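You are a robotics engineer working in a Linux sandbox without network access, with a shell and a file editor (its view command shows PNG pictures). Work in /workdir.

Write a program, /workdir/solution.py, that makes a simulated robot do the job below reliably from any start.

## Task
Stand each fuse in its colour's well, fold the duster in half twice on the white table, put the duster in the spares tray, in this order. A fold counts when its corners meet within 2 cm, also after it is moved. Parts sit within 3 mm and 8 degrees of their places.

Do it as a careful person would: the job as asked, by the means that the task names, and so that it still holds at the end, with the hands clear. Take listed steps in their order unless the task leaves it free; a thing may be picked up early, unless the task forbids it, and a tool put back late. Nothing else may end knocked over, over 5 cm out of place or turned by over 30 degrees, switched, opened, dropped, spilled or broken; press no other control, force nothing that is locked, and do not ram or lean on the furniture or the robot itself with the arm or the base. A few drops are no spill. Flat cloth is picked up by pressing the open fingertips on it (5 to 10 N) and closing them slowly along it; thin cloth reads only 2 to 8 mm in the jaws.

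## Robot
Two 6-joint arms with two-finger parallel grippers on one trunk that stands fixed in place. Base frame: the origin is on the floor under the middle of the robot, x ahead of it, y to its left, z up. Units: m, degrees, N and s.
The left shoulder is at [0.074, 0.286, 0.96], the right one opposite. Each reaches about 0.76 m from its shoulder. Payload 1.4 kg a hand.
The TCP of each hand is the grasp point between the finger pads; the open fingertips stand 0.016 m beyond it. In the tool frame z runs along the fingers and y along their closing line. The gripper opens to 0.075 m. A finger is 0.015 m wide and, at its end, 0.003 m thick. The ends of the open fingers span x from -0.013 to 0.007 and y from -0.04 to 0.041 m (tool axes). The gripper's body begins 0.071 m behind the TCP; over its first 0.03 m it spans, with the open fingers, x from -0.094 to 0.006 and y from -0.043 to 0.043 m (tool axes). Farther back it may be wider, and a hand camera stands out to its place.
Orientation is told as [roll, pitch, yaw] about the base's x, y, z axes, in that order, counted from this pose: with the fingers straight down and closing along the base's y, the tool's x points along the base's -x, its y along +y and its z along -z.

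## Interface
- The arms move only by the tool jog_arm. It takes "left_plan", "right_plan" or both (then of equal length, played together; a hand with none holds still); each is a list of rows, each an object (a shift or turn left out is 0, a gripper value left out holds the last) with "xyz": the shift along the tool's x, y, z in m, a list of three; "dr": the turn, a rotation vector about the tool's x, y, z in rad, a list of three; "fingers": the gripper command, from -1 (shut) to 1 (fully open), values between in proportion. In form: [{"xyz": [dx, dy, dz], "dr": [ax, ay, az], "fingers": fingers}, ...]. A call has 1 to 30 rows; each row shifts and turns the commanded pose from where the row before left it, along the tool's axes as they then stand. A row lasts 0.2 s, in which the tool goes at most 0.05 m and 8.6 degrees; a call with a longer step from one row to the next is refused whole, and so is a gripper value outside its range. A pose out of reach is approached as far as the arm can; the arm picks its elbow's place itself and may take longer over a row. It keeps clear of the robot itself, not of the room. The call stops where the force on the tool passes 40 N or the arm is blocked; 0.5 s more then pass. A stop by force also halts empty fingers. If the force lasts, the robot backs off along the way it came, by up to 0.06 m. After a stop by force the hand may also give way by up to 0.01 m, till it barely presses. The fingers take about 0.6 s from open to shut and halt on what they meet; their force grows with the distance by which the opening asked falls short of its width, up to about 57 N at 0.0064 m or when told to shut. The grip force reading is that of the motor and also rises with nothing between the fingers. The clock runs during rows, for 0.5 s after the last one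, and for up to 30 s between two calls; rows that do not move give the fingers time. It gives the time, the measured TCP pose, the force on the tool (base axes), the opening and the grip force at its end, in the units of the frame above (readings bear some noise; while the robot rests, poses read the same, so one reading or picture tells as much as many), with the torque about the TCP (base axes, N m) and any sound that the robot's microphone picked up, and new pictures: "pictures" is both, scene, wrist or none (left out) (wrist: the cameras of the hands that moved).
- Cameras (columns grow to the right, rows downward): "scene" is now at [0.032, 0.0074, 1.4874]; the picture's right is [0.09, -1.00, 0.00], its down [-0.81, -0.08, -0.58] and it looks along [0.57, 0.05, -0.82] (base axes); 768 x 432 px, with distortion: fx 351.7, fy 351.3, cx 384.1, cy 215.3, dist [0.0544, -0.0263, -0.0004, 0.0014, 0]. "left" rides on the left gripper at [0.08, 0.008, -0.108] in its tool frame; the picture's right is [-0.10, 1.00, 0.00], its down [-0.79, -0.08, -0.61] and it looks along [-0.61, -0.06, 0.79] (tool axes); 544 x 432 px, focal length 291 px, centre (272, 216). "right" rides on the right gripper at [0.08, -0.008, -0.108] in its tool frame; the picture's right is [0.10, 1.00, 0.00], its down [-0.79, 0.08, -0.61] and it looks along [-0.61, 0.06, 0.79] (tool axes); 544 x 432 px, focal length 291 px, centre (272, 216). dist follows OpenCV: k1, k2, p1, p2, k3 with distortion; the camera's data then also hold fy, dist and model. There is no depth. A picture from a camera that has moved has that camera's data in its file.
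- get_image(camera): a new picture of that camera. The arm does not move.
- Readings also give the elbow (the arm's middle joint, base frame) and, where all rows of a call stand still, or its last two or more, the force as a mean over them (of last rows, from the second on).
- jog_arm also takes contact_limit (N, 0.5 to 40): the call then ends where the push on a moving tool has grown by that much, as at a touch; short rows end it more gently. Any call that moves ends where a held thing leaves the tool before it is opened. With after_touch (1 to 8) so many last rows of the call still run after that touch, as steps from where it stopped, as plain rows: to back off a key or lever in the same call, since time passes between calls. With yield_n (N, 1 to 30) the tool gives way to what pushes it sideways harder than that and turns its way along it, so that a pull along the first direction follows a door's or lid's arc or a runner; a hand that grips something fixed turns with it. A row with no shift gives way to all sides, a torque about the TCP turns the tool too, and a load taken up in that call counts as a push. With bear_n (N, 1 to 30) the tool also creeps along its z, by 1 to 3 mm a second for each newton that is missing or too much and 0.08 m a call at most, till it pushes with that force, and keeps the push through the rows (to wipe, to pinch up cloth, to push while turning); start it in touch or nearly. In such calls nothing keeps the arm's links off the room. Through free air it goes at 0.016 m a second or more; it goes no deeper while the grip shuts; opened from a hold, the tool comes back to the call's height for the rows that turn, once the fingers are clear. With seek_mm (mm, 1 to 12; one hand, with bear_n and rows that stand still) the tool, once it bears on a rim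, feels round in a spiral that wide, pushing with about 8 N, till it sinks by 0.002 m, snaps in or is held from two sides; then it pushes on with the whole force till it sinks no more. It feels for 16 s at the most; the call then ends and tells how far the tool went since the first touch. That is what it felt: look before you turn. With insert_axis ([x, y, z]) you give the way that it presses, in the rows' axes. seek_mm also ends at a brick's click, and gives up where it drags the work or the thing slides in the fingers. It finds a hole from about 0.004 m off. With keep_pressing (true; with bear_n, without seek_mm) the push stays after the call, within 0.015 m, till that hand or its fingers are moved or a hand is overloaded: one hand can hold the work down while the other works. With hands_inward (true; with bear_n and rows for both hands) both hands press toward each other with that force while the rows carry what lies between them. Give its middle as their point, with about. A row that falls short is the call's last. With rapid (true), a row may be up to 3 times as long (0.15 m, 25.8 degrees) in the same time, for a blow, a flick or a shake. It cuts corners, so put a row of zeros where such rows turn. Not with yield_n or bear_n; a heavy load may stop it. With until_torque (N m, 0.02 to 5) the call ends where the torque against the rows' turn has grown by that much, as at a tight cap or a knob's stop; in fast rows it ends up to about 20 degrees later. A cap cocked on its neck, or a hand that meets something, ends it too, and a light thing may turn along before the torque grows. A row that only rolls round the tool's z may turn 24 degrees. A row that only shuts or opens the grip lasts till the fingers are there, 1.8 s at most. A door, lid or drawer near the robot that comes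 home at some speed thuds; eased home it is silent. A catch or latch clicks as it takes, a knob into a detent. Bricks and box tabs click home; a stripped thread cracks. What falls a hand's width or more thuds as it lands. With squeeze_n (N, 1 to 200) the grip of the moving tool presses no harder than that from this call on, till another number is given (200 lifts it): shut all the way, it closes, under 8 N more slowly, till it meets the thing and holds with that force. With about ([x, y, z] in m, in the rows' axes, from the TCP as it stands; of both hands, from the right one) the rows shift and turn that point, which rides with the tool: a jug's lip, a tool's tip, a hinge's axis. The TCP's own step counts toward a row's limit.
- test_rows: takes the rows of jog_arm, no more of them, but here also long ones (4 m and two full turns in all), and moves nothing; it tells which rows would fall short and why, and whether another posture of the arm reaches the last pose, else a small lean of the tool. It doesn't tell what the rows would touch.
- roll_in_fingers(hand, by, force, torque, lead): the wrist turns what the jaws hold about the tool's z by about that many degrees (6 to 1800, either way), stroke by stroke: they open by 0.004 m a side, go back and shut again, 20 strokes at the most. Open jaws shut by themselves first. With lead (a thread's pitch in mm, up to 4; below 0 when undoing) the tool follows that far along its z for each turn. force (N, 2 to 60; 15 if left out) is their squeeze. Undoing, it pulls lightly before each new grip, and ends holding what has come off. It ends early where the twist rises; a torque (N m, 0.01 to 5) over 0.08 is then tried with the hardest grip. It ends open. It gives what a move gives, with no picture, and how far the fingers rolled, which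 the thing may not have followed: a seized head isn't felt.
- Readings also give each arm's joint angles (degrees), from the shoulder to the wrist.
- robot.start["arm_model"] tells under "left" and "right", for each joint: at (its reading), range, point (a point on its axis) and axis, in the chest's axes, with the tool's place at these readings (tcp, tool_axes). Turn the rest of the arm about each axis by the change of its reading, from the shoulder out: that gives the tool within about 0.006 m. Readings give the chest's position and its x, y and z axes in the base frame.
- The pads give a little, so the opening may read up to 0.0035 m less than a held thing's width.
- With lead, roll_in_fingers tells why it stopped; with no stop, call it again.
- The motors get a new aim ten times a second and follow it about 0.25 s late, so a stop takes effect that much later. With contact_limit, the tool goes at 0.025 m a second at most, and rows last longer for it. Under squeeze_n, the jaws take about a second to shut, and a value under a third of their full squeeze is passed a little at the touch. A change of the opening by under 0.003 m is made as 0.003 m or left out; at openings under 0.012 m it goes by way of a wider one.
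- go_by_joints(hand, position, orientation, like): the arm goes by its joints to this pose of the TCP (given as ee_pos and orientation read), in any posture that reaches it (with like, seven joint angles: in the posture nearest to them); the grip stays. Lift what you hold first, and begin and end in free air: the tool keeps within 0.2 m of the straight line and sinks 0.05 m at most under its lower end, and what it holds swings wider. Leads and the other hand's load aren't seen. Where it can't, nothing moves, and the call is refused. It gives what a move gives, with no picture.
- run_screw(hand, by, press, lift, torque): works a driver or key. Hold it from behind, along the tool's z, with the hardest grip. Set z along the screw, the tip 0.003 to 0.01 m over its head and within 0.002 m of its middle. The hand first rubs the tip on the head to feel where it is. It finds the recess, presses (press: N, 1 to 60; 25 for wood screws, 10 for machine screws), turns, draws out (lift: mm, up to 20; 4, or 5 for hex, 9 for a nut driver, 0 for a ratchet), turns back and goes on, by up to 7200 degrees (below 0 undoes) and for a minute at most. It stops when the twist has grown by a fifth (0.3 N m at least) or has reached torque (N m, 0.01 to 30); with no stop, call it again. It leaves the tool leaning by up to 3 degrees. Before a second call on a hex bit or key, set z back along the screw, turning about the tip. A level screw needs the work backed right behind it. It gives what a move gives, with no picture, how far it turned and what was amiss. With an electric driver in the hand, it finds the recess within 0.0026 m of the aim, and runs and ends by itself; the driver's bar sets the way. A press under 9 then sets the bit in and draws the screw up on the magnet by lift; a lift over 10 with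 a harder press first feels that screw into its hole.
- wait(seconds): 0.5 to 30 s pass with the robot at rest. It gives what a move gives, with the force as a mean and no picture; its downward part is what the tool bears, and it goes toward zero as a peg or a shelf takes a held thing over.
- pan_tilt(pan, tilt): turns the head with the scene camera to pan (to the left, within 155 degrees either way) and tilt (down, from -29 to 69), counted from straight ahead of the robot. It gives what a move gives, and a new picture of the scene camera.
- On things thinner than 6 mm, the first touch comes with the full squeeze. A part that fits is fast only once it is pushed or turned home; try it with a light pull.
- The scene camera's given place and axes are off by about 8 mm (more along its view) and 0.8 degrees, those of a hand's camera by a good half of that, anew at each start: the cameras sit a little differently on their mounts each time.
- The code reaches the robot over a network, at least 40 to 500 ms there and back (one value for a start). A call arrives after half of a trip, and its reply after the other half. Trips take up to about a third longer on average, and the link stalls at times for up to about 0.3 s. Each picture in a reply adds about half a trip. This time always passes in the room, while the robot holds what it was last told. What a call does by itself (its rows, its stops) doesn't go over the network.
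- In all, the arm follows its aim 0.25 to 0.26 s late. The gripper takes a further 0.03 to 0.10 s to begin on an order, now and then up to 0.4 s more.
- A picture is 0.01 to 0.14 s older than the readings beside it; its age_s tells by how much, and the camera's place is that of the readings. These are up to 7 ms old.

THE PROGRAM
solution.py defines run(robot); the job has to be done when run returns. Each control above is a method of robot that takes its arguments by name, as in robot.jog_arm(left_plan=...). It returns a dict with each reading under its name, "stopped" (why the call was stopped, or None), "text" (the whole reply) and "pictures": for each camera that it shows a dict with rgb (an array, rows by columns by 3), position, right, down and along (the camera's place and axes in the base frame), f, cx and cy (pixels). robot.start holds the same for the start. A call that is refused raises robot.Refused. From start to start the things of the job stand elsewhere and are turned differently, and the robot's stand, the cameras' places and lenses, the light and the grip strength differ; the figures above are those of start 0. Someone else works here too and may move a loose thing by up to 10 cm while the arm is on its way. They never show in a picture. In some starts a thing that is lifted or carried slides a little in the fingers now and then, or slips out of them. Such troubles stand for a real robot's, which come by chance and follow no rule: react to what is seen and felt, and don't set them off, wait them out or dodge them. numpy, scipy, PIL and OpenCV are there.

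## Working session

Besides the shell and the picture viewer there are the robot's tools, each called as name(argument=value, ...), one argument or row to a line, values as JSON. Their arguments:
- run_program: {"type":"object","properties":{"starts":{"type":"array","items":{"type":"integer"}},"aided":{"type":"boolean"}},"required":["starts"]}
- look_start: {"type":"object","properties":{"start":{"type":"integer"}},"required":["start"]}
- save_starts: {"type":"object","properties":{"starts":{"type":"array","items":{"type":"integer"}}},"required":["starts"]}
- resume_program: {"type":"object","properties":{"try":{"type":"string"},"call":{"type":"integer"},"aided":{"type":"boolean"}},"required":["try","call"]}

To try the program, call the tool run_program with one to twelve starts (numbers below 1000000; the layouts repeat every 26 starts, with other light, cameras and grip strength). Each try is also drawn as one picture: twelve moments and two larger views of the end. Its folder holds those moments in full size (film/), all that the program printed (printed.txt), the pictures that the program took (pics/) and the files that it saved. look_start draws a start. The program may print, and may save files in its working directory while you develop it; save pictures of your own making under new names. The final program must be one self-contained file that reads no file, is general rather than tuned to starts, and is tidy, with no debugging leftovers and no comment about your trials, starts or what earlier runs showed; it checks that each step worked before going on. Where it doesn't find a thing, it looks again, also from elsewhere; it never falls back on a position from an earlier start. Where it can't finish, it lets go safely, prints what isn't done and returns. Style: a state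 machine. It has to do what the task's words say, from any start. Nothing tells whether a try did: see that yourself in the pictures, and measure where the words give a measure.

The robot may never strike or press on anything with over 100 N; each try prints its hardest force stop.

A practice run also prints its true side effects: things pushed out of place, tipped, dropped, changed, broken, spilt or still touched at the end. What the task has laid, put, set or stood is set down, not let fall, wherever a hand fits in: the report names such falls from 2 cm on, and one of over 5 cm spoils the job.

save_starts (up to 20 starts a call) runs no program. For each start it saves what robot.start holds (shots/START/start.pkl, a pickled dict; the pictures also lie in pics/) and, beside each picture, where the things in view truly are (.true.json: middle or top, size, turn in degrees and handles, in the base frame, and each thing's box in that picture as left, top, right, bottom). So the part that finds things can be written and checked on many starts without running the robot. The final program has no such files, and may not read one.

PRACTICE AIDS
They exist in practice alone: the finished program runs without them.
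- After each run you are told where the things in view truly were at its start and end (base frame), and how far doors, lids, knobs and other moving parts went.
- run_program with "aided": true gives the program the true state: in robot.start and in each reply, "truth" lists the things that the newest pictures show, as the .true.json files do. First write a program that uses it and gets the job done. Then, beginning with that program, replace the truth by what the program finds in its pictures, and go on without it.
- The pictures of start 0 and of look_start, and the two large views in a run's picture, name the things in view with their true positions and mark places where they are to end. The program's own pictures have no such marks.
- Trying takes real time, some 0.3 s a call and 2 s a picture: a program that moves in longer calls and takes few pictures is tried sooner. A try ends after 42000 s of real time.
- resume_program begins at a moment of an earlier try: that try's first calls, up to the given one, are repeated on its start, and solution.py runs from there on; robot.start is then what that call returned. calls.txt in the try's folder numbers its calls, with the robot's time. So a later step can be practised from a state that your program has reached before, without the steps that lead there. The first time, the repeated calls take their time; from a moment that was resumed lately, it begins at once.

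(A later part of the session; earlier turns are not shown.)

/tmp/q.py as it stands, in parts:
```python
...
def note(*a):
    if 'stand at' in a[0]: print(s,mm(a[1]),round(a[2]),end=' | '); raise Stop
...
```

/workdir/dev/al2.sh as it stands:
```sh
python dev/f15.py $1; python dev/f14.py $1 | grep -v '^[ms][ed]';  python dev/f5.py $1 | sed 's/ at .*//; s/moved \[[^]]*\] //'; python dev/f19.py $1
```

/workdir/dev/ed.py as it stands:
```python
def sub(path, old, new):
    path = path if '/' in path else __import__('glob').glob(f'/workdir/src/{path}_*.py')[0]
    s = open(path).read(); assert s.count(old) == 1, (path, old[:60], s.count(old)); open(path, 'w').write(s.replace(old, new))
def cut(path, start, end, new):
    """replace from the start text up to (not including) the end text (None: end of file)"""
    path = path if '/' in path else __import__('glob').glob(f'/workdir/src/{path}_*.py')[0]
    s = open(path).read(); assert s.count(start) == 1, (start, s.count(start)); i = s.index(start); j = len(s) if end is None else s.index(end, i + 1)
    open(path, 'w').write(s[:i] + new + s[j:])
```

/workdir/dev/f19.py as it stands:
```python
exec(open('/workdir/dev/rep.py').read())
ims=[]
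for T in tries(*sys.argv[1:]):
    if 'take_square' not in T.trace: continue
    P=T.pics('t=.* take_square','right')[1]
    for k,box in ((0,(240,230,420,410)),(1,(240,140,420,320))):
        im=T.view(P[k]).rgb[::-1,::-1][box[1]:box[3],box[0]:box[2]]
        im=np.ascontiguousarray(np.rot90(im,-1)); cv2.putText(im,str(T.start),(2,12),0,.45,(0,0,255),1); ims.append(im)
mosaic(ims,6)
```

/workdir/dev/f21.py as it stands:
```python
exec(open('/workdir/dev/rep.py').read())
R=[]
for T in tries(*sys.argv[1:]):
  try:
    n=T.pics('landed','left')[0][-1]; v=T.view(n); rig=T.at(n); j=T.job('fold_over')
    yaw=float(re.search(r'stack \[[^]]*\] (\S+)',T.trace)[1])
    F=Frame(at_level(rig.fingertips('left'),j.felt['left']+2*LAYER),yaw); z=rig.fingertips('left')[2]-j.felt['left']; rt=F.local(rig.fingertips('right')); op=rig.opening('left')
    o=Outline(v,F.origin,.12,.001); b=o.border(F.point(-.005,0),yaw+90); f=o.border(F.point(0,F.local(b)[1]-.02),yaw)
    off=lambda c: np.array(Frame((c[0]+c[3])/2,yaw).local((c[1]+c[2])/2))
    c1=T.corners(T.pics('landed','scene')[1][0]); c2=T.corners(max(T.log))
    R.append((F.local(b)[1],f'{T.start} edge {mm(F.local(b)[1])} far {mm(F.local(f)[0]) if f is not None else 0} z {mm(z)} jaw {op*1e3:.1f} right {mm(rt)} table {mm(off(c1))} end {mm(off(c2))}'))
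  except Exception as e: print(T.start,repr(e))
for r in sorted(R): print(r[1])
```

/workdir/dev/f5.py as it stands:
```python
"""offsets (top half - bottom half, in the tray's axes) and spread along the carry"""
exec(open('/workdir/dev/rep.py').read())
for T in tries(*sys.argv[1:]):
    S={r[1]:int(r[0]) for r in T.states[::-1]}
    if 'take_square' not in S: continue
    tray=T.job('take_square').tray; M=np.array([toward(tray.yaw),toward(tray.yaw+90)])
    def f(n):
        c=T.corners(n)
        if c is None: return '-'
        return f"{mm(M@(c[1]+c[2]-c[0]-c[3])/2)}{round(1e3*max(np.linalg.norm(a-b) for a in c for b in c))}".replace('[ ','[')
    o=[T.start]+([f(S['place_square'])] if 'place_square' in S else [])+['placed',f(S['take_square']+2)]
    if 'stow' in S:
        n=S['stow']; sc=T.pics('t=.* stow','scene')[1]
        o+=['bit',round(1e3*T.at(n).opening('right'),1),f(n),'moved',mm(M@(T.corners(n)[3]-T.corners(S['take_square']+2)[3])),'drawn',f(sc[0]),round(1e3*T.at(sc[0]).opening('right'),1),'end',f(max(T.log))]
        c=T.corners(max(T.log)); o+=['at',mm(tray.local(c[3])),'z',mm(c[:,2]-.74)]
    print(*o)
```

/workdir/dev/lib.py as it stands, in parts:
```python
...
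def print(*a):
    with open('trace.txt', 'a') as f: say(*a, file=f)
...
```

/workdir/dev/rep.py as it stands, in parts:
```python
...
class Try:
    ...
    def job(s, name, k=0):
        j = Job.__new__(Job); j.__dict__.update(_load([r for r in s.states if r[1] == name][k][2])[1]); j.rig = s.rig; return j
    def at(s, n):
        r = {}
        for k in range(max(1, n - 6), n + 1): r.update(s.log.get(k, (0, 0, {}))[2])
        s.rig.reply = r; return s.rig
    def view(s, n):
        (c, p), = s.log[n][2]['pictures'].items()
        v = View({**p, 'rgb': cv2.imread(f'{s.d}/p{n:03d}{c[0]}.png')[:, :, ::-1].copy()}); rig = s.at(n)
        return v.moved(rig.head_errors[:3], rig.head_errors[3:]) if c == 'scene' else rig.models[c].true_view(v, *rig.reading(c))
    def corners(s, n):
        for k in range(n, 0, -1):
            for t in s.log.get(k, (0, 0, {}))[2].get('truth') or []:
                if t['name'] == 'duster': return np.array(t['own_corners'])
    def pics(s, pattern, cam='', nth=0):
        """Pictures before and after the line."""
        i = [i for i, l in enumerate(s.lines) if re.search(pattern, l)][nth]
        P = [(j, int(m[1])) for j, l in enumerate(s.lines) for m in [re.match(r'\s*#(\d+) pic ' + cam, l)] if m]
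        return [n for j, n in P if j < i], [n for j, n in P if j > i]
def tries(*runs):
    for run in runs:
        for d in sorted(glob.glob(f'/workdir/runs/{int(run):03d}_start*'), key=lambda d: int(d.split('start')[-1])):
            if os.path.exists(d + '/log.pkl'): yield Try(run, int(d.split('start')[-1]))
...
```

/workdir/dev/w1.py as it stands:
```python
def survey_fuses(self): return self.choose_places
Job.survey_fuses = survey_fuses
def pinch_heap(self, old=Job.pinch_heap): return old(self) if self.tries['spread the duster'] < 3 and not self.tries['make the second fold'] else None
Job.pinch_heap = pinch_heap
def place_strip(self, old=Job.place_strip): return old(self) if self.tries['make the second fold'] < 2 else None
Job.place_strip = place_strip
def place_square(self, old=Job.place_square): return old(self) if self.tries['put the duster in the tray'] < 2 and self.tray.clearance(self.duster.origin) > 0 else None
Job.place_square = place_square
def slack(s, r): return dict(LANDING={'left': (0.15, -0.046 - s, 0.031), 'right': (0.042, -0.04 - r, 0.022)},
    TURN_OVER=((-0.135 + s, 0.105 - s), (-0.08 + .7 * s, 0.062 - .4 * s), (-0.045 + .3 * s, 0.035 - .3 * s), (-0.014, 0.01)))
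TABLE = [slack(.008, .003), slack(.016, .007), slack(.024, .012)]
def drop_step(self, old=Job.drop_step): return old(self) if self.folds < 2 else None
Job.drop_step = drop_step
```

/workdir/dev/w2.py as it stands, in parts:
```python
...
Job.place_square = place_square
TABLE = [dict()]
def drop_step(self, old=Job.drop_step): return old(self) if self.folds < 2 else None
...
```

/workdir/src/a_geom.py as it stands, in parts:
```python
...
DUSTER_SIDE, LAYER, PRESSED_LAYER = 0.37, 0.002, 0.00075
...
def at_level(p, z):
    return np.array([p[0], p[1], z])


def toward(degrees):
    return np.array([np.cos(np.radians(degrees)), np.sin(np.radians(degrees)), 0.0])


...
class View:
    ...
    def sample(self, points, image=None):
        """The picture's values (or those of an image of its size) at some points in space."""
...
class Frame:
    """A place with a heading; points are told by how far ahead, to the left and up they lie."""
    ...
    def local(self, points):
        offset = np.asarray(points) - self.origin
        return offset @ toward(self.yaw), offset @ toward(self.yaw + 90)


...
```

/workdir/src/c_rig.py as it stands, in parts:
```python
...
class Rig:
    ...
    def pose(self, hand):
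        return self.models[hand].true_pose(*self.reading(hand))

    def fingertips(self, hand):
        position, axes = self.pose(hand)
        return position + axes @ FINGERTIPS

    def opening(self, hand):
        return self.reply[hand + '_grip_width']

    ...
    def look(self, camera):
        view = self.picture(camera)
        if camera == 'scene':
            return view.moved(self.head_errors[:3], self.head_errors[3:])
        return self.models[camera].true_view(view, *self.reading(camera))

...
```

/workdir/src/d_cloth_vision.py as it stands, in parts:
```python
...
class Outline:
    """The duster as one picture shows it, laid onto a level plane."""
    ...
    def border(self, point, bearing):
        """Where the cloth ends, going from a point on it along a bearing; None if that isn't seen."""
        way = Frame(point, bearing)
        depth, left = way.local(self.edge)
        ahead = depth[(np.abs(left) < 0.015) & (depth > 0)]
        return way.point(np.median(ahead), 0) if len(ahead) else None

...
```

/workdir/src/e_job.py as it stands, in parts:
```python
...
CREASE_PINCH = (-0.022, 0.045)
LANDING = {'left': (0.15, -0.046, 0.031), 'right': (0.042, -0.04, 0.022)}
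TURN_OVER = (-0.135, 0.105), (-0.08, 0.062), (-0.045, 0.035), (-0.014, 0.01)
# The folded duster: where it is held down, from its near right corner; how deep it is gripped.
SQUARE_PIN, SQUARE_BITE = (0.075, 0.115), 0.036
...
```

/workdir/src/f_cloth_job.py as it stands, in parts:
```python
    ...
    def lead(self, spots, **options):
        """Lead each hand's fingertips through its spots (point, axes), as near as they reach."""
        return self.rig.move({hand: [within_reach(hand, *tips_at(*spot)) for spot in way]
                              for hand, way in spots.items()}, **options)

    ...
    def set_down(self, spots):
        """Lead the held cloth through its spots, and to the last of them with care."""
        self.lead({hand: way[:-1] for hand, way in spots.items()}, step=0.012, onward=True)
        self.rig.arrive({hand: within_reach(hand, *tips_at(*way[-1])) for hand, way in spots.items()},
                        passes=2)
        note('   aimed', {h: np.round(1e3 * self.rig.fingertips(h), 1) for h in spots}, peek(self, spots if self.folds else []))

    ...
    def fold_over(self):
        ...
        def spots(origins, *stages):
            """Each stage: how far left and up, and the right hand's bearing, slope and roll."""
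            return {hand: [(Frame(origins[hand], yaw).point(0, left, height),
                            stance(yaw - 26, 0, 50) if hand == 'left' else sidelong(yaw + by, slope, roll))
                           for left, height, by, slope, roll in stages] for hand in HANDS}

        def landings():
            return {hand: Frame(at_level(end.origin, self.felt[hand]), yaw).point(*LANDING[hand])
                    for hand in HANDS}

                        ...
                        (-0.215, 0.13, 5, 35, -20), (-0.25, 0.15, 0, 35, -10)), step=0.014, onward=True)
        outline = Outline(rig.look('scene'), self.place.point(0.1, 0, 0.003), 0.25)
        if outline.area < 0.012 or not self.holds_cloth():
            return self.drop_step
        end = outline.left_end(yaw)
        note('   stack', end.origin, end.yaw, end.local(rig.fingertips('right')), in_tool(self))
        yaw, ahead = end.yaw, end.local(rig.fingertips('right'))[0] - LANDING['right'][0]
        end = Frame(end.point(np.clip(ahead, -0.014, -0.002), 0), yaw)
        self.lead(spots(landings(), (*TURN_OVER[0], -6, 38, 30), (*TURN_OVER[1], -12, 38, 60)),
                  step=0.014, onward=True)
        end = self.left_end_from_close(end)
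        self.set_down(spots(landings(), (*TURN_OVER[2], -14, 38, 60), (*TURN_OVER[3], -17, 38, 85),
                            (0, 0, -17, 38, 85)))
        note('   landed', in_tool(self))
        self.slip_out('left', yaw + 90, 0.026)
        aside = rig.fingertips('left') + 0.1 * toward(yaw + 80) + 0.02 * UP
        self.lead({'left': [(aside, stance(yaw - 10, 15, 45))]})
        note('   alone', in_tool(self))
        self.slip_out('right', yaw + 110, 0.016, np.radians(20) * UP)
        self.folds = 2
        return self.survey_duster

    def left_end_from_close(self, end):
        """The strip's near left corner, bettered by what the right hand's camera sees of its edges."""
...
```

```bash
cd /workdir; PYTHONPATH=dev python - <<'E'
from ed import *
sub('e', """TURN_OVER = (-0.135, 0.105), (-0.08, 0.062), (-0.045, 0.035), (-0.014, 0.01)
""", "")
sub('e', "{'left': (0.15, -0.046, 0.031), 'right': (0.042, -0.04, 0.022)}", "{'left': (0.148, -0.058, 0.031), 'right': (0.04, -0.043, 0.022)}")
sub('f', "(*TURN_OVER[0], -6, 38, 30), (*TURN_OVER[1], -12, 38, 60)", "(-0.125, 0.096, -6, 38, 30), (-0.073, 0.058, -12, 38, 60)")
sub('f', """        end = self.left_end_from_close(end)
        self.set_down(spots(landings(), (*TURN_OVER[2], -14, 38, 60), (*TURN_OVER[3], -17, 38, 85),
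                            (0, 0, -17, 38, 85)))
""", """        end = self.left_end_from_close(end)
        goals = landings()
        self.lead(spots(goals, (-0.042, 0.032, -14, 38, 60), (-0.014, 0.01, -17, 38, 85)),
                  step=0.012, onward=True)
        point = at_level(end.point(0.14, -0.025), self.felt['left'] + 2 * LAYER)
        edge = Outline(rig.look('left'), point, 0.055, 0.001).border(point, yaw + 90)
        note('   edge', None if edge is None else end.local(edge))
        if edge is not None:
            goals['left'] += np.clip(end.local(edge)[1], -0.012, 0.018) * toward(yaw + 90)
        self.set_down(spots(goals, (-0.006, 0.005, -17, 38, 85), (0, 0, -17, 38, 85)))
""")
import re
s=open('dev/w1.py').read()
s=re.sub(r"def slack.*?TABLE = [^\n]*", "TABLE = [dict()]", s, flags=re.S)
open('dev/w1.py','w').write(s)
s=open('dev/f21.py').read()
s=s.replace("o=Outline(v,F.origin,.12,.001); b=o.border(F.point(-.005,0),yaw+90)","o=Outline(v,F.point(0.01,.06),.06,.001); b=o.border(F.point(-.005,.025),yaw+90)")
open('dev/f21.py','w').write(s)
E
python dev/f21.py 75 77 80 | grep -E "^(862|965|1122|948)"; python dev/build.py extra=w2; V=0 python dev/mock.py 3 c | tail -2;  python -c "
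print([44*26+l for l in (0,2,6,21,22,23,7,15,17)],[45*26+l for l in (0,21,23)])"
```

```text
965 edge 32 far 40 z 32 jaw 7.8 right [-105    8] table [ 7 -3] end [8 2]
862 edge 41 far 38 z 28 jaw 9.1 right [-106    5] table [6 1] end [6 1]
948 edge 41 far 38 z 29 jaw 9.8 right [-108    5] table [ 5 -1] end [6 1]
1122 edge 59 far 36 z 33 jaw 10.0 right [-109   16] table [ 8 -8] end [  2 -21]
2056 lines
The job is done.
time 16.85267424583435
[1144, 1146, 1150, 1165, 1166, 1167, 1151, 1159, 1161] [1170, 1191, 1193]
```

run_program(
  starts=[1144,1146,1150,1166,1167,1151,1159,1161,1170,1191,1061,1063],
  aided=true,
)

```text
start 1144: the program ran to its end; ended at 577 s after 321 calls; force stops 0; side effects: none; picture: runs/081_start1144/film.png
truly, at the start (base frame, m): green spare fuse middle [0.397, -0.263, 0.769], turned -96.0 degrees; red spare fuse middle [0.496, -0.064, 0.769], turned -45.0 degrees; blue spare fuse middle [0.402, -0.377, 0.769], turned -85.0 degrees; yellow spare fuse middle [0.382, -0.162, 0.769], turned -106.0 degrees; white spare fuse middle [0.405, -0.336, 0.769], turned -78.0 degrees; duster middle [0.502, 0.25, 0.762], its own corners [[0.434, 0.33, 0.741], [0.428, 0.2, 0.768], [0.493, 0.147, 0.741], [0.597, 0.379, 0.741]], 29% lying open; white table top [0.581, 0.05, 0.74], turned -77.0 degrees; spares tray top [0.642, -0.243, 0.744], turned -77.0 degrees; spares tray middle [0.612, -0.25, 0.755], turned -77.0 degrees
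truly, at the end (base frame, m): green spare fuse middle [0.465, -0.178, 0.773], turned -95.0 degrees; red spare fuse middle [0.477, -0.228, 0.773], turned 4.0 degrees; blue spare fuse middle [0.487, -0.278, 0.773], turned -86.0 degrees; yellow spare fuse middle [0.499, -0.328, 0.773], turned -106.0 degrees; white spare fuse middle [0.51, -0.377, 0.773], turned -128.0 degrees; duster middle [0.639, -0.252, 0.749], its own corners [[0.584, -0.144, 0.747], [0.585, -0.142, 0.749], [0.582, -0.145, 0.756], [0.577, -0.144, 0.745]], 25% lying open; white table top [0.581, 0.05, 0.74], turned -77.0 degrees; spares tray top [0.642, -0.243, 0.744], turned -77.0 degrees; spares tray middle [0.612, -0.25, 0.755], turned -77.0 degrees
The job is done.

start 1146: the program ran to its end; ended at 477 s after 274 calls; force stops 0; side effects: none; picture: runs/081_start1146/film.png
truly, at the start (base frame, m): green spare fuse middle [0.388, -0.235, 0.769], turned -63.0 degrees; red spare fuse middle [0.471, -0.045, 0.769], turned -35.0 degrees; blue spare fuse middle [0.535, -0.426, 0.769], turned -95.0 degrees; yellow spare fuse middle [0.379, -0.176, 0.769], turned -88.0 degrees; white spare fuse middle [0.423, -0.347, 0.769], turned -59.0 degrees; duster middle [0.492, 0.272, 0.762], its own corners [[0.421, 0.349, 0.741], [0.42, 0.219, 0.768], [0.487, 0.169, 0.741], [0.581, 0.404, 0.741]], 29% lying open; white table top [0.579, 0.076, 0.74], turned -75.0 degrees; spares tray top [0.653, -0.215, 0.744], turned -75.0 degrees; spares tray middle [0.623, -0.223, 0.755], turned -75.0 degrees
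truly, at the end (base frame, m): green spare fuse middle [0.473, -0.157, 0.773], turned -64.0 degrees; red spare fuse middle [0.486, -0.207, 0.773], turned -35.0 degrees; blue spare fuse middle [0.499, -0.256, 0.773], turned -94.0 degrees; yellow spare fuse middle [0.512, -0.306, 0.773], turned -89.0 degrees; white spare fuse middle [0.527, -0.355, 0.773], turned -59.0 degrees; duster middle [0.649, -0.245, 0.753], its own corners [[0.575, -0.154, 0.746], [0.581, -0.14, 0.745], [0.578, -0.146, 0.75], [0.572, -0.156, 0.745]], 24% lying open; white table top [0.579, 0.076, 0.74], turned -75.0 degrees; spares tray top [0.653, -0.215, 0.744], turned -75.0 degrees; spares tray middle [0.623, -0.223, 0.755], turned -75.0 degrees
The job is done.

start 1150: the program ran to its end; ended at 493 s after 286 calls; force stops 0; side effects: none; picture: runs/081_start1150/film.png
truly, at the start (base frame, m): green spare fuse middle [0.244, -0.33, 0.769], turned -75.0 degrees; red spare fuse middle [0.279, -0.18, 0.769], turned -113.0 degrees; blue spare fuse middle [0.249, -0.452, 0.769], turned -67.0 degrees; yellow spare fuse middle [0.251, -0.22, 0.769], turned -80.0 degrees; white spare fuse middle [0.25, -0.405, 0.769], turned -85.0 degrees; duster middle [0.451, 0.155, 0.762], its own corners [[0.396, 0.244, 0.741], [0.37, 0.117, 0.768], [0.426, 0.054, 0.741], [0.565, 0.267, 0.741]], 29% lying open; white table top [0.497, -0.055, 0.74], turned -86.0 degrees; spares tray top [0.511, -0.355, 0.744], turned -86.0 degrees; spares tray middle [0.48, -0.357, 0.755], turned -86.0 degrees
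truly, at the end (base frame, m): green spare fuse middle [0.347, -0.262, 0.773], turned -145.0 degrees; red spare fuse middle [0.351, -0.314, 0.773], turned -133.0 degrees; blue spare fuse middle [0.354, -0.365, 0.773], turned -126.0 degrees; yellow spare fuse middle [0.357, -0.416, 0.773], turned -130.0 degrees; white spare fuse middle [0.359, -0.467, 0.773], turned -145.0 degrees; duster middle [0.502, -0.36, 0.749], its own corners [[0.41, -0.276, 0.747], [0.415, -0.272, 0.747], [0.413, -0.275, 0.75], [0.413, -0.279, 0.745]], 26% lying open; white table top [0.497, -0.055, 0.74], turned -86.0 degrees; spares tray top [0.511, -0.355, 0.744], turned -86.0 degrees; spares tray middle [0.48, -0.357, 0.755], turned -86.0 degrees
The job is done.

start 1166: the program ran to its end; ended at 556 s after 315 calls; force stops 0; side effects: none; picture: runs/081_start1166/film.png
truly, at the start (base frame, m): green spare fuse middle [0.356, -0.258, 0.769], turned -73.0 degrees; red spare fuse middle [0.36, -0.096, 0.769], turned -88.0 degrees; blue spare fuse middle [0.412, -0.395, 0.769], turned -78.0 degrees; yellow spare fuse middle [0.344, -0.151, 0.769], turned -85.0 degrees; white spare fuse middle [0.382, -0.335, 0.769], turned -79.0 degrees; duster middle [0.438, 0.271, 0.762], its own corners [[0.364, 0.345, 0.741], [0.368, 0.215, 0.768], [0.437, 0.167, 0.741], [0.523, 0.406, 0.741]], 29% lying open; white table top [0.531, 0.077, 0.74], turned -73.0 degrees; spares tray top [0.614, -0.211, 0.744], turned -73.0 degrees; spares tray middle [0.584, -0.22, 0.755], turned -73.0 degrees
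truly, at the end (base frame, m): green spare fuse middle [0.433, -0.159, 0.773], turned -63.0 degrees; red spare fuse middle [0.448, -0.209, 0.773], turned -88.0 degrees; blue spare fuse middle [0.463, -0.257, 0.773], turned -67.0 degrees; yellow spare fuse middle [0.477, -0.307, 0.773], turned -85.0 degrees; white spare fuse middle [0.493, -0.355, 0.773], turned -69.0 degrees; duster middle [0.612, -0.227, 0.749], its own corners [[0.518, -0.145, 0.747], [0.522, -0.147, 0.748], [0.521, -0.148, 0.75], [0.519, -0.146, 0.745]], 26% lying open; white table top [0.531, 0.077, 0.74], turned -73.0 degrees; spares tray top [0.614, -0.211, 0.744], turned -73.0 degrees; spares tray middle [0.584, -0.22, 0.755], turned -73.0 degrees
The job is done.

start 1167: the program ran to its end; ended at 640 s after 328 calls; force stops 0; side effects: none; picture: runs/081_start1167/film.png
truly, at the start (base frame, m): green spare fuse middle [0.413, -0.256, 0.769], turned -87.0 degrees; red spare fuse middle [0.463, -0.034, 0.769], turned -60.0 degrees; blue spare fuse middle [0.441, -0.379, 0.769], turned -74.0 degrees; yellow spare fuse middle [0.423, -0.125, 0.769], turned -63.0 degrees; white spare fuse middle [0.44, -0.297, 0.769], turned -100.0 degrees; duster middle [0.571, 0.246, 0.762], its own corners [[0.508, 0.33, 0.741], [0.493, 0.201, 0.768], [0.555, 0.144, 0.741], [0.674, 0.368, 0.741]], 29% lying open; white table top [0.636, 0.041, 0.74], turned -81.0 degrees; spares tray top [0.677, -0.256, 0.744], turned -81.0 degrees; spares tray middle [0.647, -0.26, 0.755], turned -81.0 degrees
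truly, at the end (base frame, m): green spare fuse middle [0.506, -0.178, 0.773], turned -87.0 degrees; red spare fuse middle [0.513, -0.229, 0.773], turned -61.0 degrees; blue spare fuse middle [0.522, -0.279, 0.773], turned -73.0 degrees; yellow spare fuse middle [0.529, -0.331, 0.773], turned -63.0 degrees; white spare fuse middle [0.537, -0.382, 0.773], turned -69.0 degrees; duster middle [0.675, -0.272, 0.749], its own corners [[0.607, -0.17, 0.747], [0.593, -0.18, 0.746], [0.594, -0.177, 0.756], [0.604, -0.173, 0.745]], 26% lying open; white table top [0.636, 0.041, 0.74], turned -81.0 degrees; spares tray top [0.677, -0.256, 0.744], turned -81.0 degrees; spares tray middle [0.647, -0.26, 0.755], turned -81.0 degrees
The job is done.

start 1151: the program ran to its end; ended at 492 s after 271 calls; force stops 0; side effects: none; picture: runs/081_start1151/film.png
truly, at the start (base frame, m): green spare fuse middle [0.346, -0.268, 0.769], turned -77.0 degrees; red spare fuse middle [0.345, -0.072, 0.769], turned -89.0 degrees; blue spare fuse middle [0.474, -0.442, 0.769], turned -98.0 degrees; yellow spare fuse middle [0.299, -0.18, 0.769], turned -73.0 degrees; white spare fuse middle [0.337, -0.315, 0.769], turned -67.0 degrees; duster middle [0.425, 0.256, 0.762], its own corners [[0.354, 0.333, 0.741], [0.354, 0.203, 0.768], [0.421, 0.153, 0.741], [0.514, 0.389, 0.741]], 29% lying open; white table top [0.513, 0.06, 0.74], turned -75.0 degrees; spares tray top [0.589, -0.23, 0.744], turned -75.0 degrees; spares tray middle [0.559, -0.238, 0.755], turned -75.0 degrees
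truly, at the end (base frame, m): green spare fuse middle [0.409, -0.173, 0.773], turned -108.0 degrees; red spare fuse middle [0.422, -0.223, 0.773], turned -89.0 degrees; blue spare fuse middle [0.437, -0.272, 0.773], turned -98.0 degrees; yellow spare fuse middle [0.449, -0.321, 0.773], turned -83.0 degrees; white spare fuse middle [0.464, -0.37, 0.773], turned -67.0 degrees; duster middle [0.587, -0.239, 0.75], its own corners [[0.5, -0.16, 0.747], [0.482, -0.168, 0.75], [0.483, -0.171, 0.755], [0.498, -0.16, 0.745]], 26% lying open; white table top [0.513, 0.06, 0.74], turned -75.0 degrees; spares tray top [0.589, -0.23, 0.744], turned -75.0 degrees; spares tray middle [0.559, -0.238, 0.755], turned -75.0 degrees
The job is done.

start 1159: the program ran to its end; ended at 563 s after 280 calls; force stops 0; side effects: none; picture: runs/081_start1159/film.png
truly, at the start (base frame, m): green spare fuse middle [0.32, -0.288, 0.769], turned -56.0 degrees; red spare fuse middle [0.3, -0.082, 0.769], turned -102.0 degrees; blue spare fuse middle [0.361, -0.422, 0.769], turned -104.0 degrees; yellow spare fuse middle [0.318, -0.231, 0.769], turned -62.0 degrees; white spare fuse middle [0.347, -0.367, 0.769], turned -88.0 degrees; duster middle [0.415, 0.23, 0.762], its own corners [[0.344, 0.307, 0.741], [0.344, 0.177, 0.768], [0.411, 0.127, 0.741], [0.504, 0.363, 0.741]], 29% lying open; white table top [0.503, 0.034, 0.74], turned -75.0 degrees; spares tray top [0.578, -0.256, 0.744], turned -75.0 degrees; spares tray middle [0.548, -0.264, 0.755], turned -75.0 degrees
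truly, at the end (base frame, m): green spare fuse middle [0.399, -0.199, 0.773], turned -56.0 degrees; red spare fuse middle [0.411, -0.248, 0.773], turned -102.0 degrees; blue spare fuse middle [0.426, -0.297, 0.773], turned -104.0 degrees; yellow spare fuse middle [0.438, -0.348, 0.773], turned -62.0 degrees; white spare fuse middle [0.452, -0.397, 0.773], turned -89.0 degrees; duster middle [0.573, -0.27, 0.748], its own corners [[0.482, -0.187, 0.747], [0.483, -0.183, 0.748], [0.483, -0.188, 0.751], [0.485, -0.187, 0.745]], 25% lying open; white table top [0.503, 0.034, 0.74], turned -75.0 degrees; spares tray top [0.578, -0.256, 0.744], turned -75.0 degrees; spares tray middle [0.548, -0.264, 0.755], turned -75.0 degrees
The job is done.

start 1161: the program ran to its end; ended at 468 s after 273 calls; force stops 0; side effects: none; picture: runs/081_start1161/film.png
truly, at the start (base frame, m): green spare fuse middle [0.344, -0.306, 0.769], turned -85.0 degrees; red spare fuse middle [0.368, -0.11, 0.769], turned -98.0 degrees; blue spare fuse middle [0.382, -0.433, 0.769], turned -71.0 degrees; yellow spare fuse middle [0.324, -0.259, 0.769], turned -60.0 degrees; white spare fuse middle [0.365, -0.375, 0.769], turned -80.0 degrees; duster middle [0.441, 0.207, 0.762], its own corners [[0.371, 0.285, 0.741], [0.369, 0.155, 0.768], [0.436, 0.104, 0.741], [0.532, 0.338, 0.741]], 29% lying open; white table top [0.526, 0.01, 0.74], turned -76.0 degrees; spares tray top [0.597, -0.282, 0.744], turned -76.0 degrees; spares tray middle [0.567, -0.29, 0.755], turned -76.0 degrees
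truly, at the end (base frame, m): green spare fuse middle [0.418, -0.223, 0.773], turned -45.0 degrees; red spare fuse middle [0.43, -0.271, 0.773], turned -98.0 degrees; blue spare fuse middle [0.444, -0.322, 0.773], turned -70.0 degrees; yellow spare fuse middle [0.456, -0.371, 0.773], turned -60.0 degrees; white spare fuse middle [0.469, -0.421, 0.773], turned -80.0 degrees; duster middle [0.595, -0.296, 0.749], its own corners [[0.524, -0.199, 0.746], [0.517, -0.2, 0.746], [0.516, -0.204, 0.75], [0.523, -0.201, 0.745]], 26% lying open; white table top [0.526, 0.01, 0.74], turned -76.0 degrees; spares tray top [0.597, -0.282, 0.744], turned -76.0 degrees; spares tray middle [0.567, -0.29, 0.755], turned -76.0 degrees
The job is done.

start 1170: the program ran to its end; ended at 526 s after 302 calls; force stops 0; side effects: none; picture: runs/081_start1170/film.png
truly, at the start (base frame, m): green spare fuse middle [0.397, -0.263, 0.769], turned -96.0 degrees; red spare fuse middle [0.496, -0.064, 0.769], turned -45.0 degrees; blue spare fuse middle [0.402, -0.377, 0.769], turned -85.0 degrees; yellow spare fuse middle [0.382, -0.162, 0.769], turned -106.0 degrees; white spare fuse middle [0.405, -0.336, 0.769], turned -78.0 degrees; duster middle [0.502, 0.25, 0.762], its own corners [[0.434, 0.33, 0.741], [0.428, 0.2, 0.768], [0.493, 0.147, 0.741], [0.597, 0.379, 0.741]], 29% lying open; white table top [0.581, 0.05, 0.74], turned -77.0 degrees; spares tray top [0.642, -0.243, 0.744], turned -77.0 degrees; spares tray middle [0.612, -0.25, 0.755], turned -77.0 degrees
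truly, at the end (base frame, m): green spare fuse middle [0.465, -0.178, 0.773], turned -96.0 degrees; red spare fuse middle [0.477, -0.228, 0.773], turned -5.0 degrees; blue spare fuse middle [0.488, -0.277, 0.773], turned -85.0 degrees; yellow spare fuse middle [0.499, -0.327, 0.773], turned -113.0 degrees; white spare fuse middle [0.51, -0.378, 0.773], turned -128.0 degrees; duster middle [0.643, -0.257, 0.749], its own corners [[0.569, -0.161, 0.746], [0.569, -0.16, 0.748], [0.567, -0.165, 0.756], [0.566, -0.163, 0.745]], 26% lying open; white table top [0.581, 0.05, 0.74], turned -77.0 degrees; spares tray top [0.642, -0.243, 0.744], turned -77.0 degrees; spares tray middle [0.612, -0.25, 0.755], turned -77.0 degrees
The job is done.

start 1191: the program ran to its end; ended at 524 s after 309 calls; force stops 0; side effects: none; picture: runs/081_start1191/film.png
truly, at the start (base frame, m): green spare fuse middle [0.276, -0.317, 0.769], turned -78.0 degrees; red spare fuse middle [0.289, -0.129, 0.769], turned -100.0 degrees; blue spare fuse middle [0.366, -0.522, 0.769], turned -104.0 degrees; yellow spare fuse middle [0.236, -0.159, 0.769], turned -85.0 degrees; white spare fuse middle [0.256, -0.412, 0.769], turned -71.0 degrees; duster middle [0.447, 0.17, 0.762], its own corners [[0.39, 0.258, 0.741], [0.367, 0.13, 0.768], [0.424, 0.069, 0.741], [0.558, 0.284, 0.741]], 29% lying open; white table top [0.497, -0.039, 0.74], turned -85.0 degrees; spares tray top [0.519, -0.338, 0.744], turned -85.0 degrees; spares tray middle [0.488, -0.341, 0.755], turned -85.0 degrees
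truly, at the end (base frame, m): green spare fuse middle [0.353, -0.249, 0.773], turned -129.0 degrees; red spare fuse middle [0.357, -0.301, 0.773], turned -130.0 degrees; blue spare fuse middle [0.362, -0.351, 0.773], turned -105.0 degrees; yellow spare fuse middle [0.365, -0.402, 0.773], turned -155.0 degrees; white spare fuse middle [0.37, -0.454, 0.773], turned -133.0 degrees; duster middle [0.52, -0.352, 0.749], its own corners [[0.418, -0.278, 0.747], [0.428, -0.281, 0.748], [0.428, -0.281, 0.756], [0.42, -0.278, 0.745]], 26% lying open; white table top [0.497, -0.039, 0.74], turned -85.0 degrees; spares tray top [0.519, -0.338, 0.744], turned -85.0 degrees; spares tray middle [0.488, -0.341, 0.755], turned -85.0 degrees
The job is done.

start 1061: the program ran to its end; ended at 518 s after 263 calls; force stops 0; side effects: none; picture: runs/081_start1061/film.png
truly, at the start (base frame, m): green spare fuse middle [0.276, -0.317, 0.769], turned -78.0 degrees; red spare fuse middle [0.289, -0.129, 0.769], turned -100.0 degrees; blue spare fuse middle [0.366, -0.522, 0.769], turned -104.0 degrees; yellow spare fuse middle [0.236, -0.159, 0.769], turned -85.0 degrees; white spare fuse middle [0.256, -0.412, 0.769], turned -71.0 degrees; duster middle [0.447, 0.17, 0.762], its own corners [[0.39, 0.258, 0.741], [0.367, 0.13, 0.768], [0.424, 0.069, 0.741], [0.558, 0.284, 0.741]], 29% lying open; white table top [0.497, -0.039, 0.74], turned -85.0 degrees; spares tray top [0.519, -0.338, 0.744], turned -85.0 degrees; spares tray middle [0.488, -0.341, 0.755], turned -85.0 degrees
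truly, at the end (base frame, m): green spare fuse middle [0.353, -0.25, 0.773], turned -133.0 degrees; red spare fuse middle [0.357, -0.301, 0.773], turned -130.0 degrees; blue spare fuse middle [0.361, -0.352, 0.773], turned -105.0 degrees; yellow spare fuse middle [0.365, -0.403, 0.773], turned -154.0 degrees; white spare fuse middle [0.369, -0.454, 0.773], turned -133.0 degrees; duster middle [0.518, -0.349, 0.749], its own corners [[0.415, -0.282, 0.748], [0.421, -0.276, 0.748], [0.418, -0.283, 0.752], [0.415, -0.282, 0.745]], 26% lying open; white table top [0.497, -0.039, 0.74], turned -85.0 degrees; spares tray top [0.519, -0.338, 0.744], turned -85.0 degrees; spares tray middle [0.488, -0.341, 0.755], turned -85.0 degrees
The job is done.

start 1063: the program ran to its end; ended at 618 s after 307 calls; force stops 0; side effects: none; picture: runs/081_start1063/film.png
truly, at the start (base frame, m): green spare fuse middle [0.413, -0.256, 0.769], turned -87.0 degrees; red spare fuse middle [0.463, -0.034, 0.769], turned -60.0 degrees; blue spare fuse middle [0.441, -0.379, 0.769], turned -74.0 degrees; yellow spare fuse middle [0.423, -0.125, 0.769], turned -63.0 degrees; white spare fuse middle [0.44, -0.297, 0.769], turned -100.0 degrees; duster middle [0.571, 0.246, 0.762], its own corners [[0.508, 0.33, 0.741], [0.493, 0.201, 0.768], [0.555, 0.144, 0.741], [0.674, 0.368, 0.741]], 29% lying open; white table top [0.636, 0.041, 0.74], turned -81.0 degrees; spares tray top [0.677, -0.256, 0.744], turned -81.0 degrees; spares tray middle [0.647, -0.26, 0.755], turned -81.0 degrees
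truly, at the end (base frame, m): green spare fuse middle [0.506, -0.178, 0.773], turned -87.0 degrees; red spare fuse middle [0.513, -0.229, 0.773], turned -50.0 degrees; blue spare fuse middle [0.521, -0.28, 0.773], turned -71.0 degrees; yellow spare fuse middle [0.53, -0.331, 0.773], turned -64.0 degrees; white spare fuse middle [0.537, -0.381, 0.773], turned -70.0 degrees; duster middle [0.674, -0.269, 0.75], its own corners [[0.603, -0.172, 0.747], [0.595, -0.177, 0.748], [0.597, -0.172, 0.756], [0.598, -0.174, 0.745]], 25% lying open; white table top [0.636, 0.041, 0.74], turned -81.0 degrees; spares tray top [0.677, -0.256, 0.744], turned -81.0 degrees; spares tray middle [0.647, -0.26, 0.755], turned -81.0 degrees
The job is done.
```

```bash
cd /workdir; R=$(ls runs | tail -1 | cut -c1-3); echo $R; sh dev/al2.sh $R;  python dev/f21.py $R
```

```text
081
 0-3        | 1-2     |start k| widths L M R| close above| L tip-c3   | c0-tip      | R tip-c2    | c1-tip     | span top
 -6   6   6 |   7   3 | 1159 0 | 193 191 192 | 183 186 |  13 -10  21 |  21   6  17 |   7  12  24 |  13  -4   6 | 344 13
 -3   3   3 |   4   1 | 1150 1 | 190 192 189 | 148 188 |  18  -8  19 |  21   2  15 |  12  15  28 |   5  -7   6 | 349 10
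 -2  -4  16 |   7   2 | 1191 3 | 187 187 188 | 195 186 |  63 -21  22 | -15  16  15 |  20  -1  31 |   2   8   1 | 351 17
 -2   1   8 |   5   6 | 1166 2 | 189 191 190 | 178 188 |  23 -15  17 |  17  -1   4 |  10   8  21 |  12   4  13 | 347 13
  2  -1  13 |   8   1 | 1061 0 | 186 188 188 | 181 186 |  41 -31  22 | -11  12  11 |  10   5  33 |  11   0   0 | 341 15
  8   0  10 |   8   8 | 1151 0 | 186 187 185 | 177 184 |  29 -23  20 |   8   7   7 |  32  11  20 |  16   2   5 | 342 21
  9   3   5 |   2   8 | 1170 0 | 188 185 188 | 173 185 |  22 -14  22 |  20   5  23 |  12  14  16 |  15  -2  27 | 344 17
 10   5   2 |  -4  14 | 1063 0 | 189 188 188 | 120 189 |  32 -32  18 |   7  22  25 |  31   8  17 |  -1  13  30 | 335 15
 11   3  13 |   2   6 | 1161 0 | 183 185 186 | 170 182 |  31 -27  18 |   3  19  20 |  20   3  18 |   4  12  23 | 340 17
 11  10  15 |   2  10 | 1144 0 | 188 186 188 | 174 186 |  11 -10  19 |  24   9  21 |  12  14  22 |   9   4  17 | 341 21
 19   0   8 |   1   7 | 1146 0 | 186 185 186 | 177 183 |  18 -22  20 |  20   1   4 |   2  13  14 |  24   0  21 | 337 18
 19   1  16 |   0  15 | 1167 0 | 187 189 188 | 173 188 |  37 -27  12 |   4  20  27 |  27   5   8 |   0  16  29 | 338 24
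start c | bot-stack | tip-bot    | inset  | top-tip | slid   | fin    | 0-3    | 1-2    | z spread
 1150 0 |   1 -18 |  33 -25  26 |  25   7 | -29  26 |   0   0 |   5   1 |  -2   3 |   2   3 |  6  7
 1159 0 |   4 -16 |  23 -34  17 |  24  13 | -26  35 |  -2  -1 |   0   2 |  -5   3 |   2   5 |  7  7
 1166 0 |   7 -12 |  25 -37  19 |  28  22 | -27  33 |  -6  -1 |   4  -4 |  -3   2 |   0  -1 |  7  8
 1161 0 |  12   3 |  32 -44  19 |  35  35 | -47  56 | -10  15 |  -5  -3 |   4   4 |   2   3 |  7 11
 1061 0 |   5  -2 |  32 -35  25 |  16  25 | -29  37 |  -4   0 |   7   1 |   1   1 |   4   8 | 10 12
 1063 0 |  -3  -2 |  34 -40  20 |  40  23 | -39  36 |  -1   0 |  -4  -4 |   5   4 |  -4  -8 | 14 13
 1170 0 |  12 -10 |  24 -29  11 |  32  18 | -25  27 |  -2   0 |   1  -2 |   4   2 |   2   5 | 13 13
 1144 0 |  14 -12 |  22 -30  18 |  28  24 | -27  33 |  -4   0 |  -1   3 |   6   5 |   2   4 | 16 16
 1146 0 |  17 -13 |  17 -30   9 |  29  24 | -16  40 |  -3   1 |   4   9 |   4   0 |   4   8 |  7 16
 1191 0 |   5  12 |  42 -52  24 |  28  27 | -34  41 |  -1   1 |   8 -12 |  -3  -1 |   0  -2 | 12 17
 1167 0 |   2   0 |  36 -44   7 |  46  26 | -59  53 | -15  21 |  -8 -12 |   3   4 |  -1  -7 | 11 20
 1151 0 |   8  -7 |  26 -34  18 |  37  26 | -46  27 |  -5   5 | -15 -13 |   4  -1 |  -1   1 |  8 22
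1061 [7 3]12 placed [7 2]12 bit 7.2 [7 1]12 drawn [5 2]10 7.0 end [5 2]9
1063 [-4 -5]13 placed [-3 -4]13 bit 3.8 [-4 -4]12 drawn [-5 -2]10 3.5 end [-5 -1]11
1144 [-1  3]16 placed [0 4]16 bit 3.8 [1 4]15 drawn [2 1]10 3.8 end [3 0]12
1146 [4 9]16 placed [4 9]16 bit 3.2 [4 10]16 drawn [7 6]14 3.2 end [9 10]18
1150 [4 2]7 placed [5 1]7 bit 6.5 [4 2]7 drawn [2 2]6 6.3 end [3 4]8
1151 [-16 -12]22 placed [-16 -12]21 bit 3.5 [-17 -11]22 drawn [-18  -6]22 3.5 end [-18  -5]22
1159 [0 2]7 placed [-1  1]7 bit 6.0 [-1  2]7 drawn [0 1]6 5.9 end [0 2]6
1161 [-5 -3]11 placed [-4 -3]10 bit 3.6 [-4 -3]9 drawn [-7 -3]11 3.6 end [-7  0]10
1166 [3 -4]8 placed [4 -4]8 bit 7.0 [3 -4]8 drawn [1 -2]5 3.7 end [2 -3]6
1167 [-6 -12]20 placed [-8 -12]20 bit 3.7 [-8 -11]19 drawn [-12  -9]18 3.4 end [-13  -6]17
1170 [1 -2]13 placed [1 -2]13 bit 6.4 [1 -2]13 drawn [0 -2]12 6.2 end [0 -1]11
1191 [11 -11]17 placed [ 8 -11]17 bit 3.2 [ 8 -11]17 drawn [9 -5]14 3.2 end [9 -3]14
1170 edge 58 far 41 z 27 jaw 6.2 right [-106   13] table [ 1 -2] end [ 0 -1]
1144 edge 59 far 43 z 28 jaw 4.6 right [-106   19] table [-1  3] end [3 0]
1161 edge 60 far 41 z 30 jaw 4.4 right [-101   21] table [-5 -3] end [-7  0]
1159 edge 60 far 51 z 26 jaw 4.1 right [-110   14] table [0 2] end [0 2]
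1191 edge 61 far 36 z 30 jaw 4.0 right [-108   14] table [  8 -12] end [ 8 -5]
1166 edge 62 far 36 z 28 jaw 4.6 right [-111   12] table [ 4 -4] end [ 3 -2]
1150 edge 62 far 38 z 30 jaw 4.2 right [-106   20] table [5 1] end [3 3]
1061 edge 62 far 39 z 30 jaw 6.2 right [-110   31] table [7 1] end [5 1]
1146 edge 62 far 46 z 35 jaw 4.4 right [-110   28] table [4 9] end [ 9 10]
1151 edge 63 far 46 z 29 jaw 4.2 right [-97  19] table [-15 -13] end [-18  -6]
1167 edge 63 far 43 z 26 jaw 4.7 right [-98  17] table [ -8 -12] end [-13  -4]
1063 edge 63 far 38 z 31 jaw 4.6 right [-105   24] table [-4 -4] end [-5 -1]
```

```bash
cd /workdir; cat > dev/f22.py <<'E'
exec(open('/workdir/dev/rep.py').read())
R={}
num=lambda T,pat: [float(x) for x in re.findall(r'-?\d+\.?\d*(?:e-?\d+)?',re.search(pat+r'([^\n]*)',T.trace)[1])]
for T in tries(*sys.argv[1:]):
  try:
    n=T.pics('landed','left')[0][-1]; v=T.view(n); rig=T.at(n); j=T.job('fold_over')
    st=num(T,r'   stack '); yaw=st[3]
    F=Frame(at_level(rig.fingertips('left'),j.felt['left']+2*LAYER),yaw); rt=F.local(rig.fingertips('right'))
    o=Outline(v,F.point(.01,.06),.06,.001); b=o.border(F.point(-.005,.025),yaw+90); f=o.border(F.point(0,F.local(b)[1]-.02),yaw)
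    off=lambda c: 1e3*np.array(Frame((c[0]+c[3])/2,yaw).local((c[1]+c[2])/2))
    c1=T.corners(T.pics('landed','scene')[1][0]); c2=T.corners(max(T.log)); c0=T.corners(n+1)
    m=T.pics('   near','right')[0][-1]; v=T.view(m); rig=T.at(m); p,A=rig.pose('right')
    zs=np.arange(.016,-.06,-.0005); P=np.array([[p+A@[0,y,z] for y in np.arange(-.003,.0031,.0005)] for z in zs]); S=v.sample(P).astype(float)
    warm=(((S[...,0]-S[...,2])/(S[...,0]+20)).max(1)>.25); slit=zs[np.nonzero(warm)[0].max()] if warm.any() else .016
    m=T.pics('landed','right')[0][-1]; v=T.view(m); rig=T.at(m); G=Frame(at_level(rig.fingertips('right'),j.felt['right']+2*LAYER),yaw)
    nb=Outline(v,G.origin,.1,.001).border(G.point(-.005,0),yaw+180)
    ins=np.mean(np.reshape(num(T,'landed rel tips'),(2,3)),0)
    R[T.start]=dict(table=off(c1)[0],end=off(c2)[0],land=off(c0)[0],far=1e3*F.local(f)[0],span=-1e3*rt[0],ahead=st[4],slit=16-1e3*slit,near=-1e3*G.local(nb)[0],z=1e3*(rig.fingertips('right')[2]-j.felt['right']),drawn=num(T,'   end ')[-1],jaw=1e3*rig.opening('left'),d03=1e3*Frame(c1[3],yaw).local(c1[0])[0])
  except Exception as e: print(T.start,repr(e))
K=list(next(iter(R.values()))); X=np.array([[r[k] for k in K] for r in R.values()]); pickle.dump((K,X,list(R)),open('/tmp/f22.pkl','wb'))
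print('     ',*K)
for i in np.argsort(X[:,1]): print(list(R)[i],*[int(round(x*(1e3 if abs(x)<.1 else 1))) for x in X[i]])
ok=np.abs(X[:,-1])<15
print(dict(zip(K,np.corrcoef(X[ok].T)[1].round(2).tolist()))); print(X[ok].std(0).round(1))
E
python dev/f22.py 75 77 80 81
```

```text
1063 TypeError("unsupported operand type(s) for -: 'NoneType' and 'float'")
      table end land far span ahead slit near z drawn jaw d03
973 -18 -21 4 38 103 19 49 48 27 21 6 29
872 -27 -19 7 59 93 59 53 52 30 37 4 -22
1151 -15 -18 12 46 97 49 54 47 27 29 4 4
1167 -8 -13 14 43 98 32 44 47 24 23 5 3
1071 -6 -11 12 41 103 16 41 48 23 19 4 -4
1161 -5 -7 12 41 101 44 52 44 26 22 4 4
945 -6 -4 18 44 105 22 27 47 24 19 4 0
869 -2 -3 19 34 102 40 45 49 28 23 5 0
1103 -2 -3 15 36 102 38 48 48 24 23 6 2
954 -2 -1 23 45 111 29 54 44 23 22 4 -4
867 -5 0 15 43 108 33 45 46 25 20 4 -1
1159 0 0 14 51 110 28 42 42 21 17 4 -5
866 5 0 19 35 103 30 44 49 26 25 6 3
1170 1 0 14 41 106 45 46 42 22 17 6 4
1126 0 0 9 35 106 41 51 47 26 23 6 4
1080 2 2 14 51 110 41 44 45 23 16 4 -11
1122 8 2 17 36 109 17 49 45 23 17 10 -2
1130 3 3 17 42 108 43 47 47 24 24 4 -3
1166 4 3 14 36 111 27 44 42 24 17 5 -3
976 1 3 17 45 113 27 45 44 20 18 4 -3
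940 2 3 17 36 104 36 52 49 26 20 5 -4
1144 -1 3 14 43 106 45 46 40 25 21 5 6
870 3 3 16 40 109 27 49 44 23 15 6 4
859 46 3 17 41 108 30 49 18 24 23 4 7
1150 5 3 17 38 106 27 40 43 25 18 4 -2
1110 6 4 24 40 110 29 43 46 24 23 3 -2
863 8 4 22 39 107 10 40 44 24 16 6 -1
861 5 4 15 36 109 38 45 43 21 22 6 -2
1067 -1 5 19 41 108 31 43 46 23 30 4 -2
1098 -3 5 11 33 108 32 42 45 25 21 4 -21
967 3 5 19 34 108 29 43 44 23 21 4 -1
1061 7 5 22 39 110 25 41 44 24 27 6 1
948 5 6 15 38 108 26 47 43 24 14 10 -4
862 6 6 20 38 106 22 52 43 23 11 9 -3
876 8 6 21 39 113 15 39 43 21 12 6 5
1095 8 8 21 32 107 48 48 49 26 22 5 4
965 7 8 18 40 105 33 42 47 22 29 8 -2
1191 8 8 16 36 108 32 40 43 22 16 4 -3
1075 6 8 22 36 110 24 45 48 24 21 6 -2
1146 4 9 18 46 110 40 45 45 22 23 4 4
1137 9 10 22 43 108 33 44 47 20 23 4 -3
970 6 11 23 35 106 31 41 47 21 19 5 -1
981 10 11 21 37 107 30 42 51 24 26 7 -1
864 6 12 17 33 110 24 42 44 23 23 6 -4
942 6 12 13 25 108 19 36 45 25 18 6 2
877 8 15 24 39 111 25 42 46 24 23 4 -4
937 7 16 25 35 108 33 46 44 24 25 6 -2
{'table': 0.86, 'end': 1.0, 'land': 0.58, 'far': -0.42, 'span': 0.67, 'ahead': -0.23, 'slit': -0.25, 'near': -0.05, 'z': -0.31, 'drawn': -0.07, 'jaw': 0.2, 'd03': -0.22}
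[5.3 6.8 3.8 4.9 3.4 0.  4.8 4.7 1.7 0.  1.5 3.6]
```

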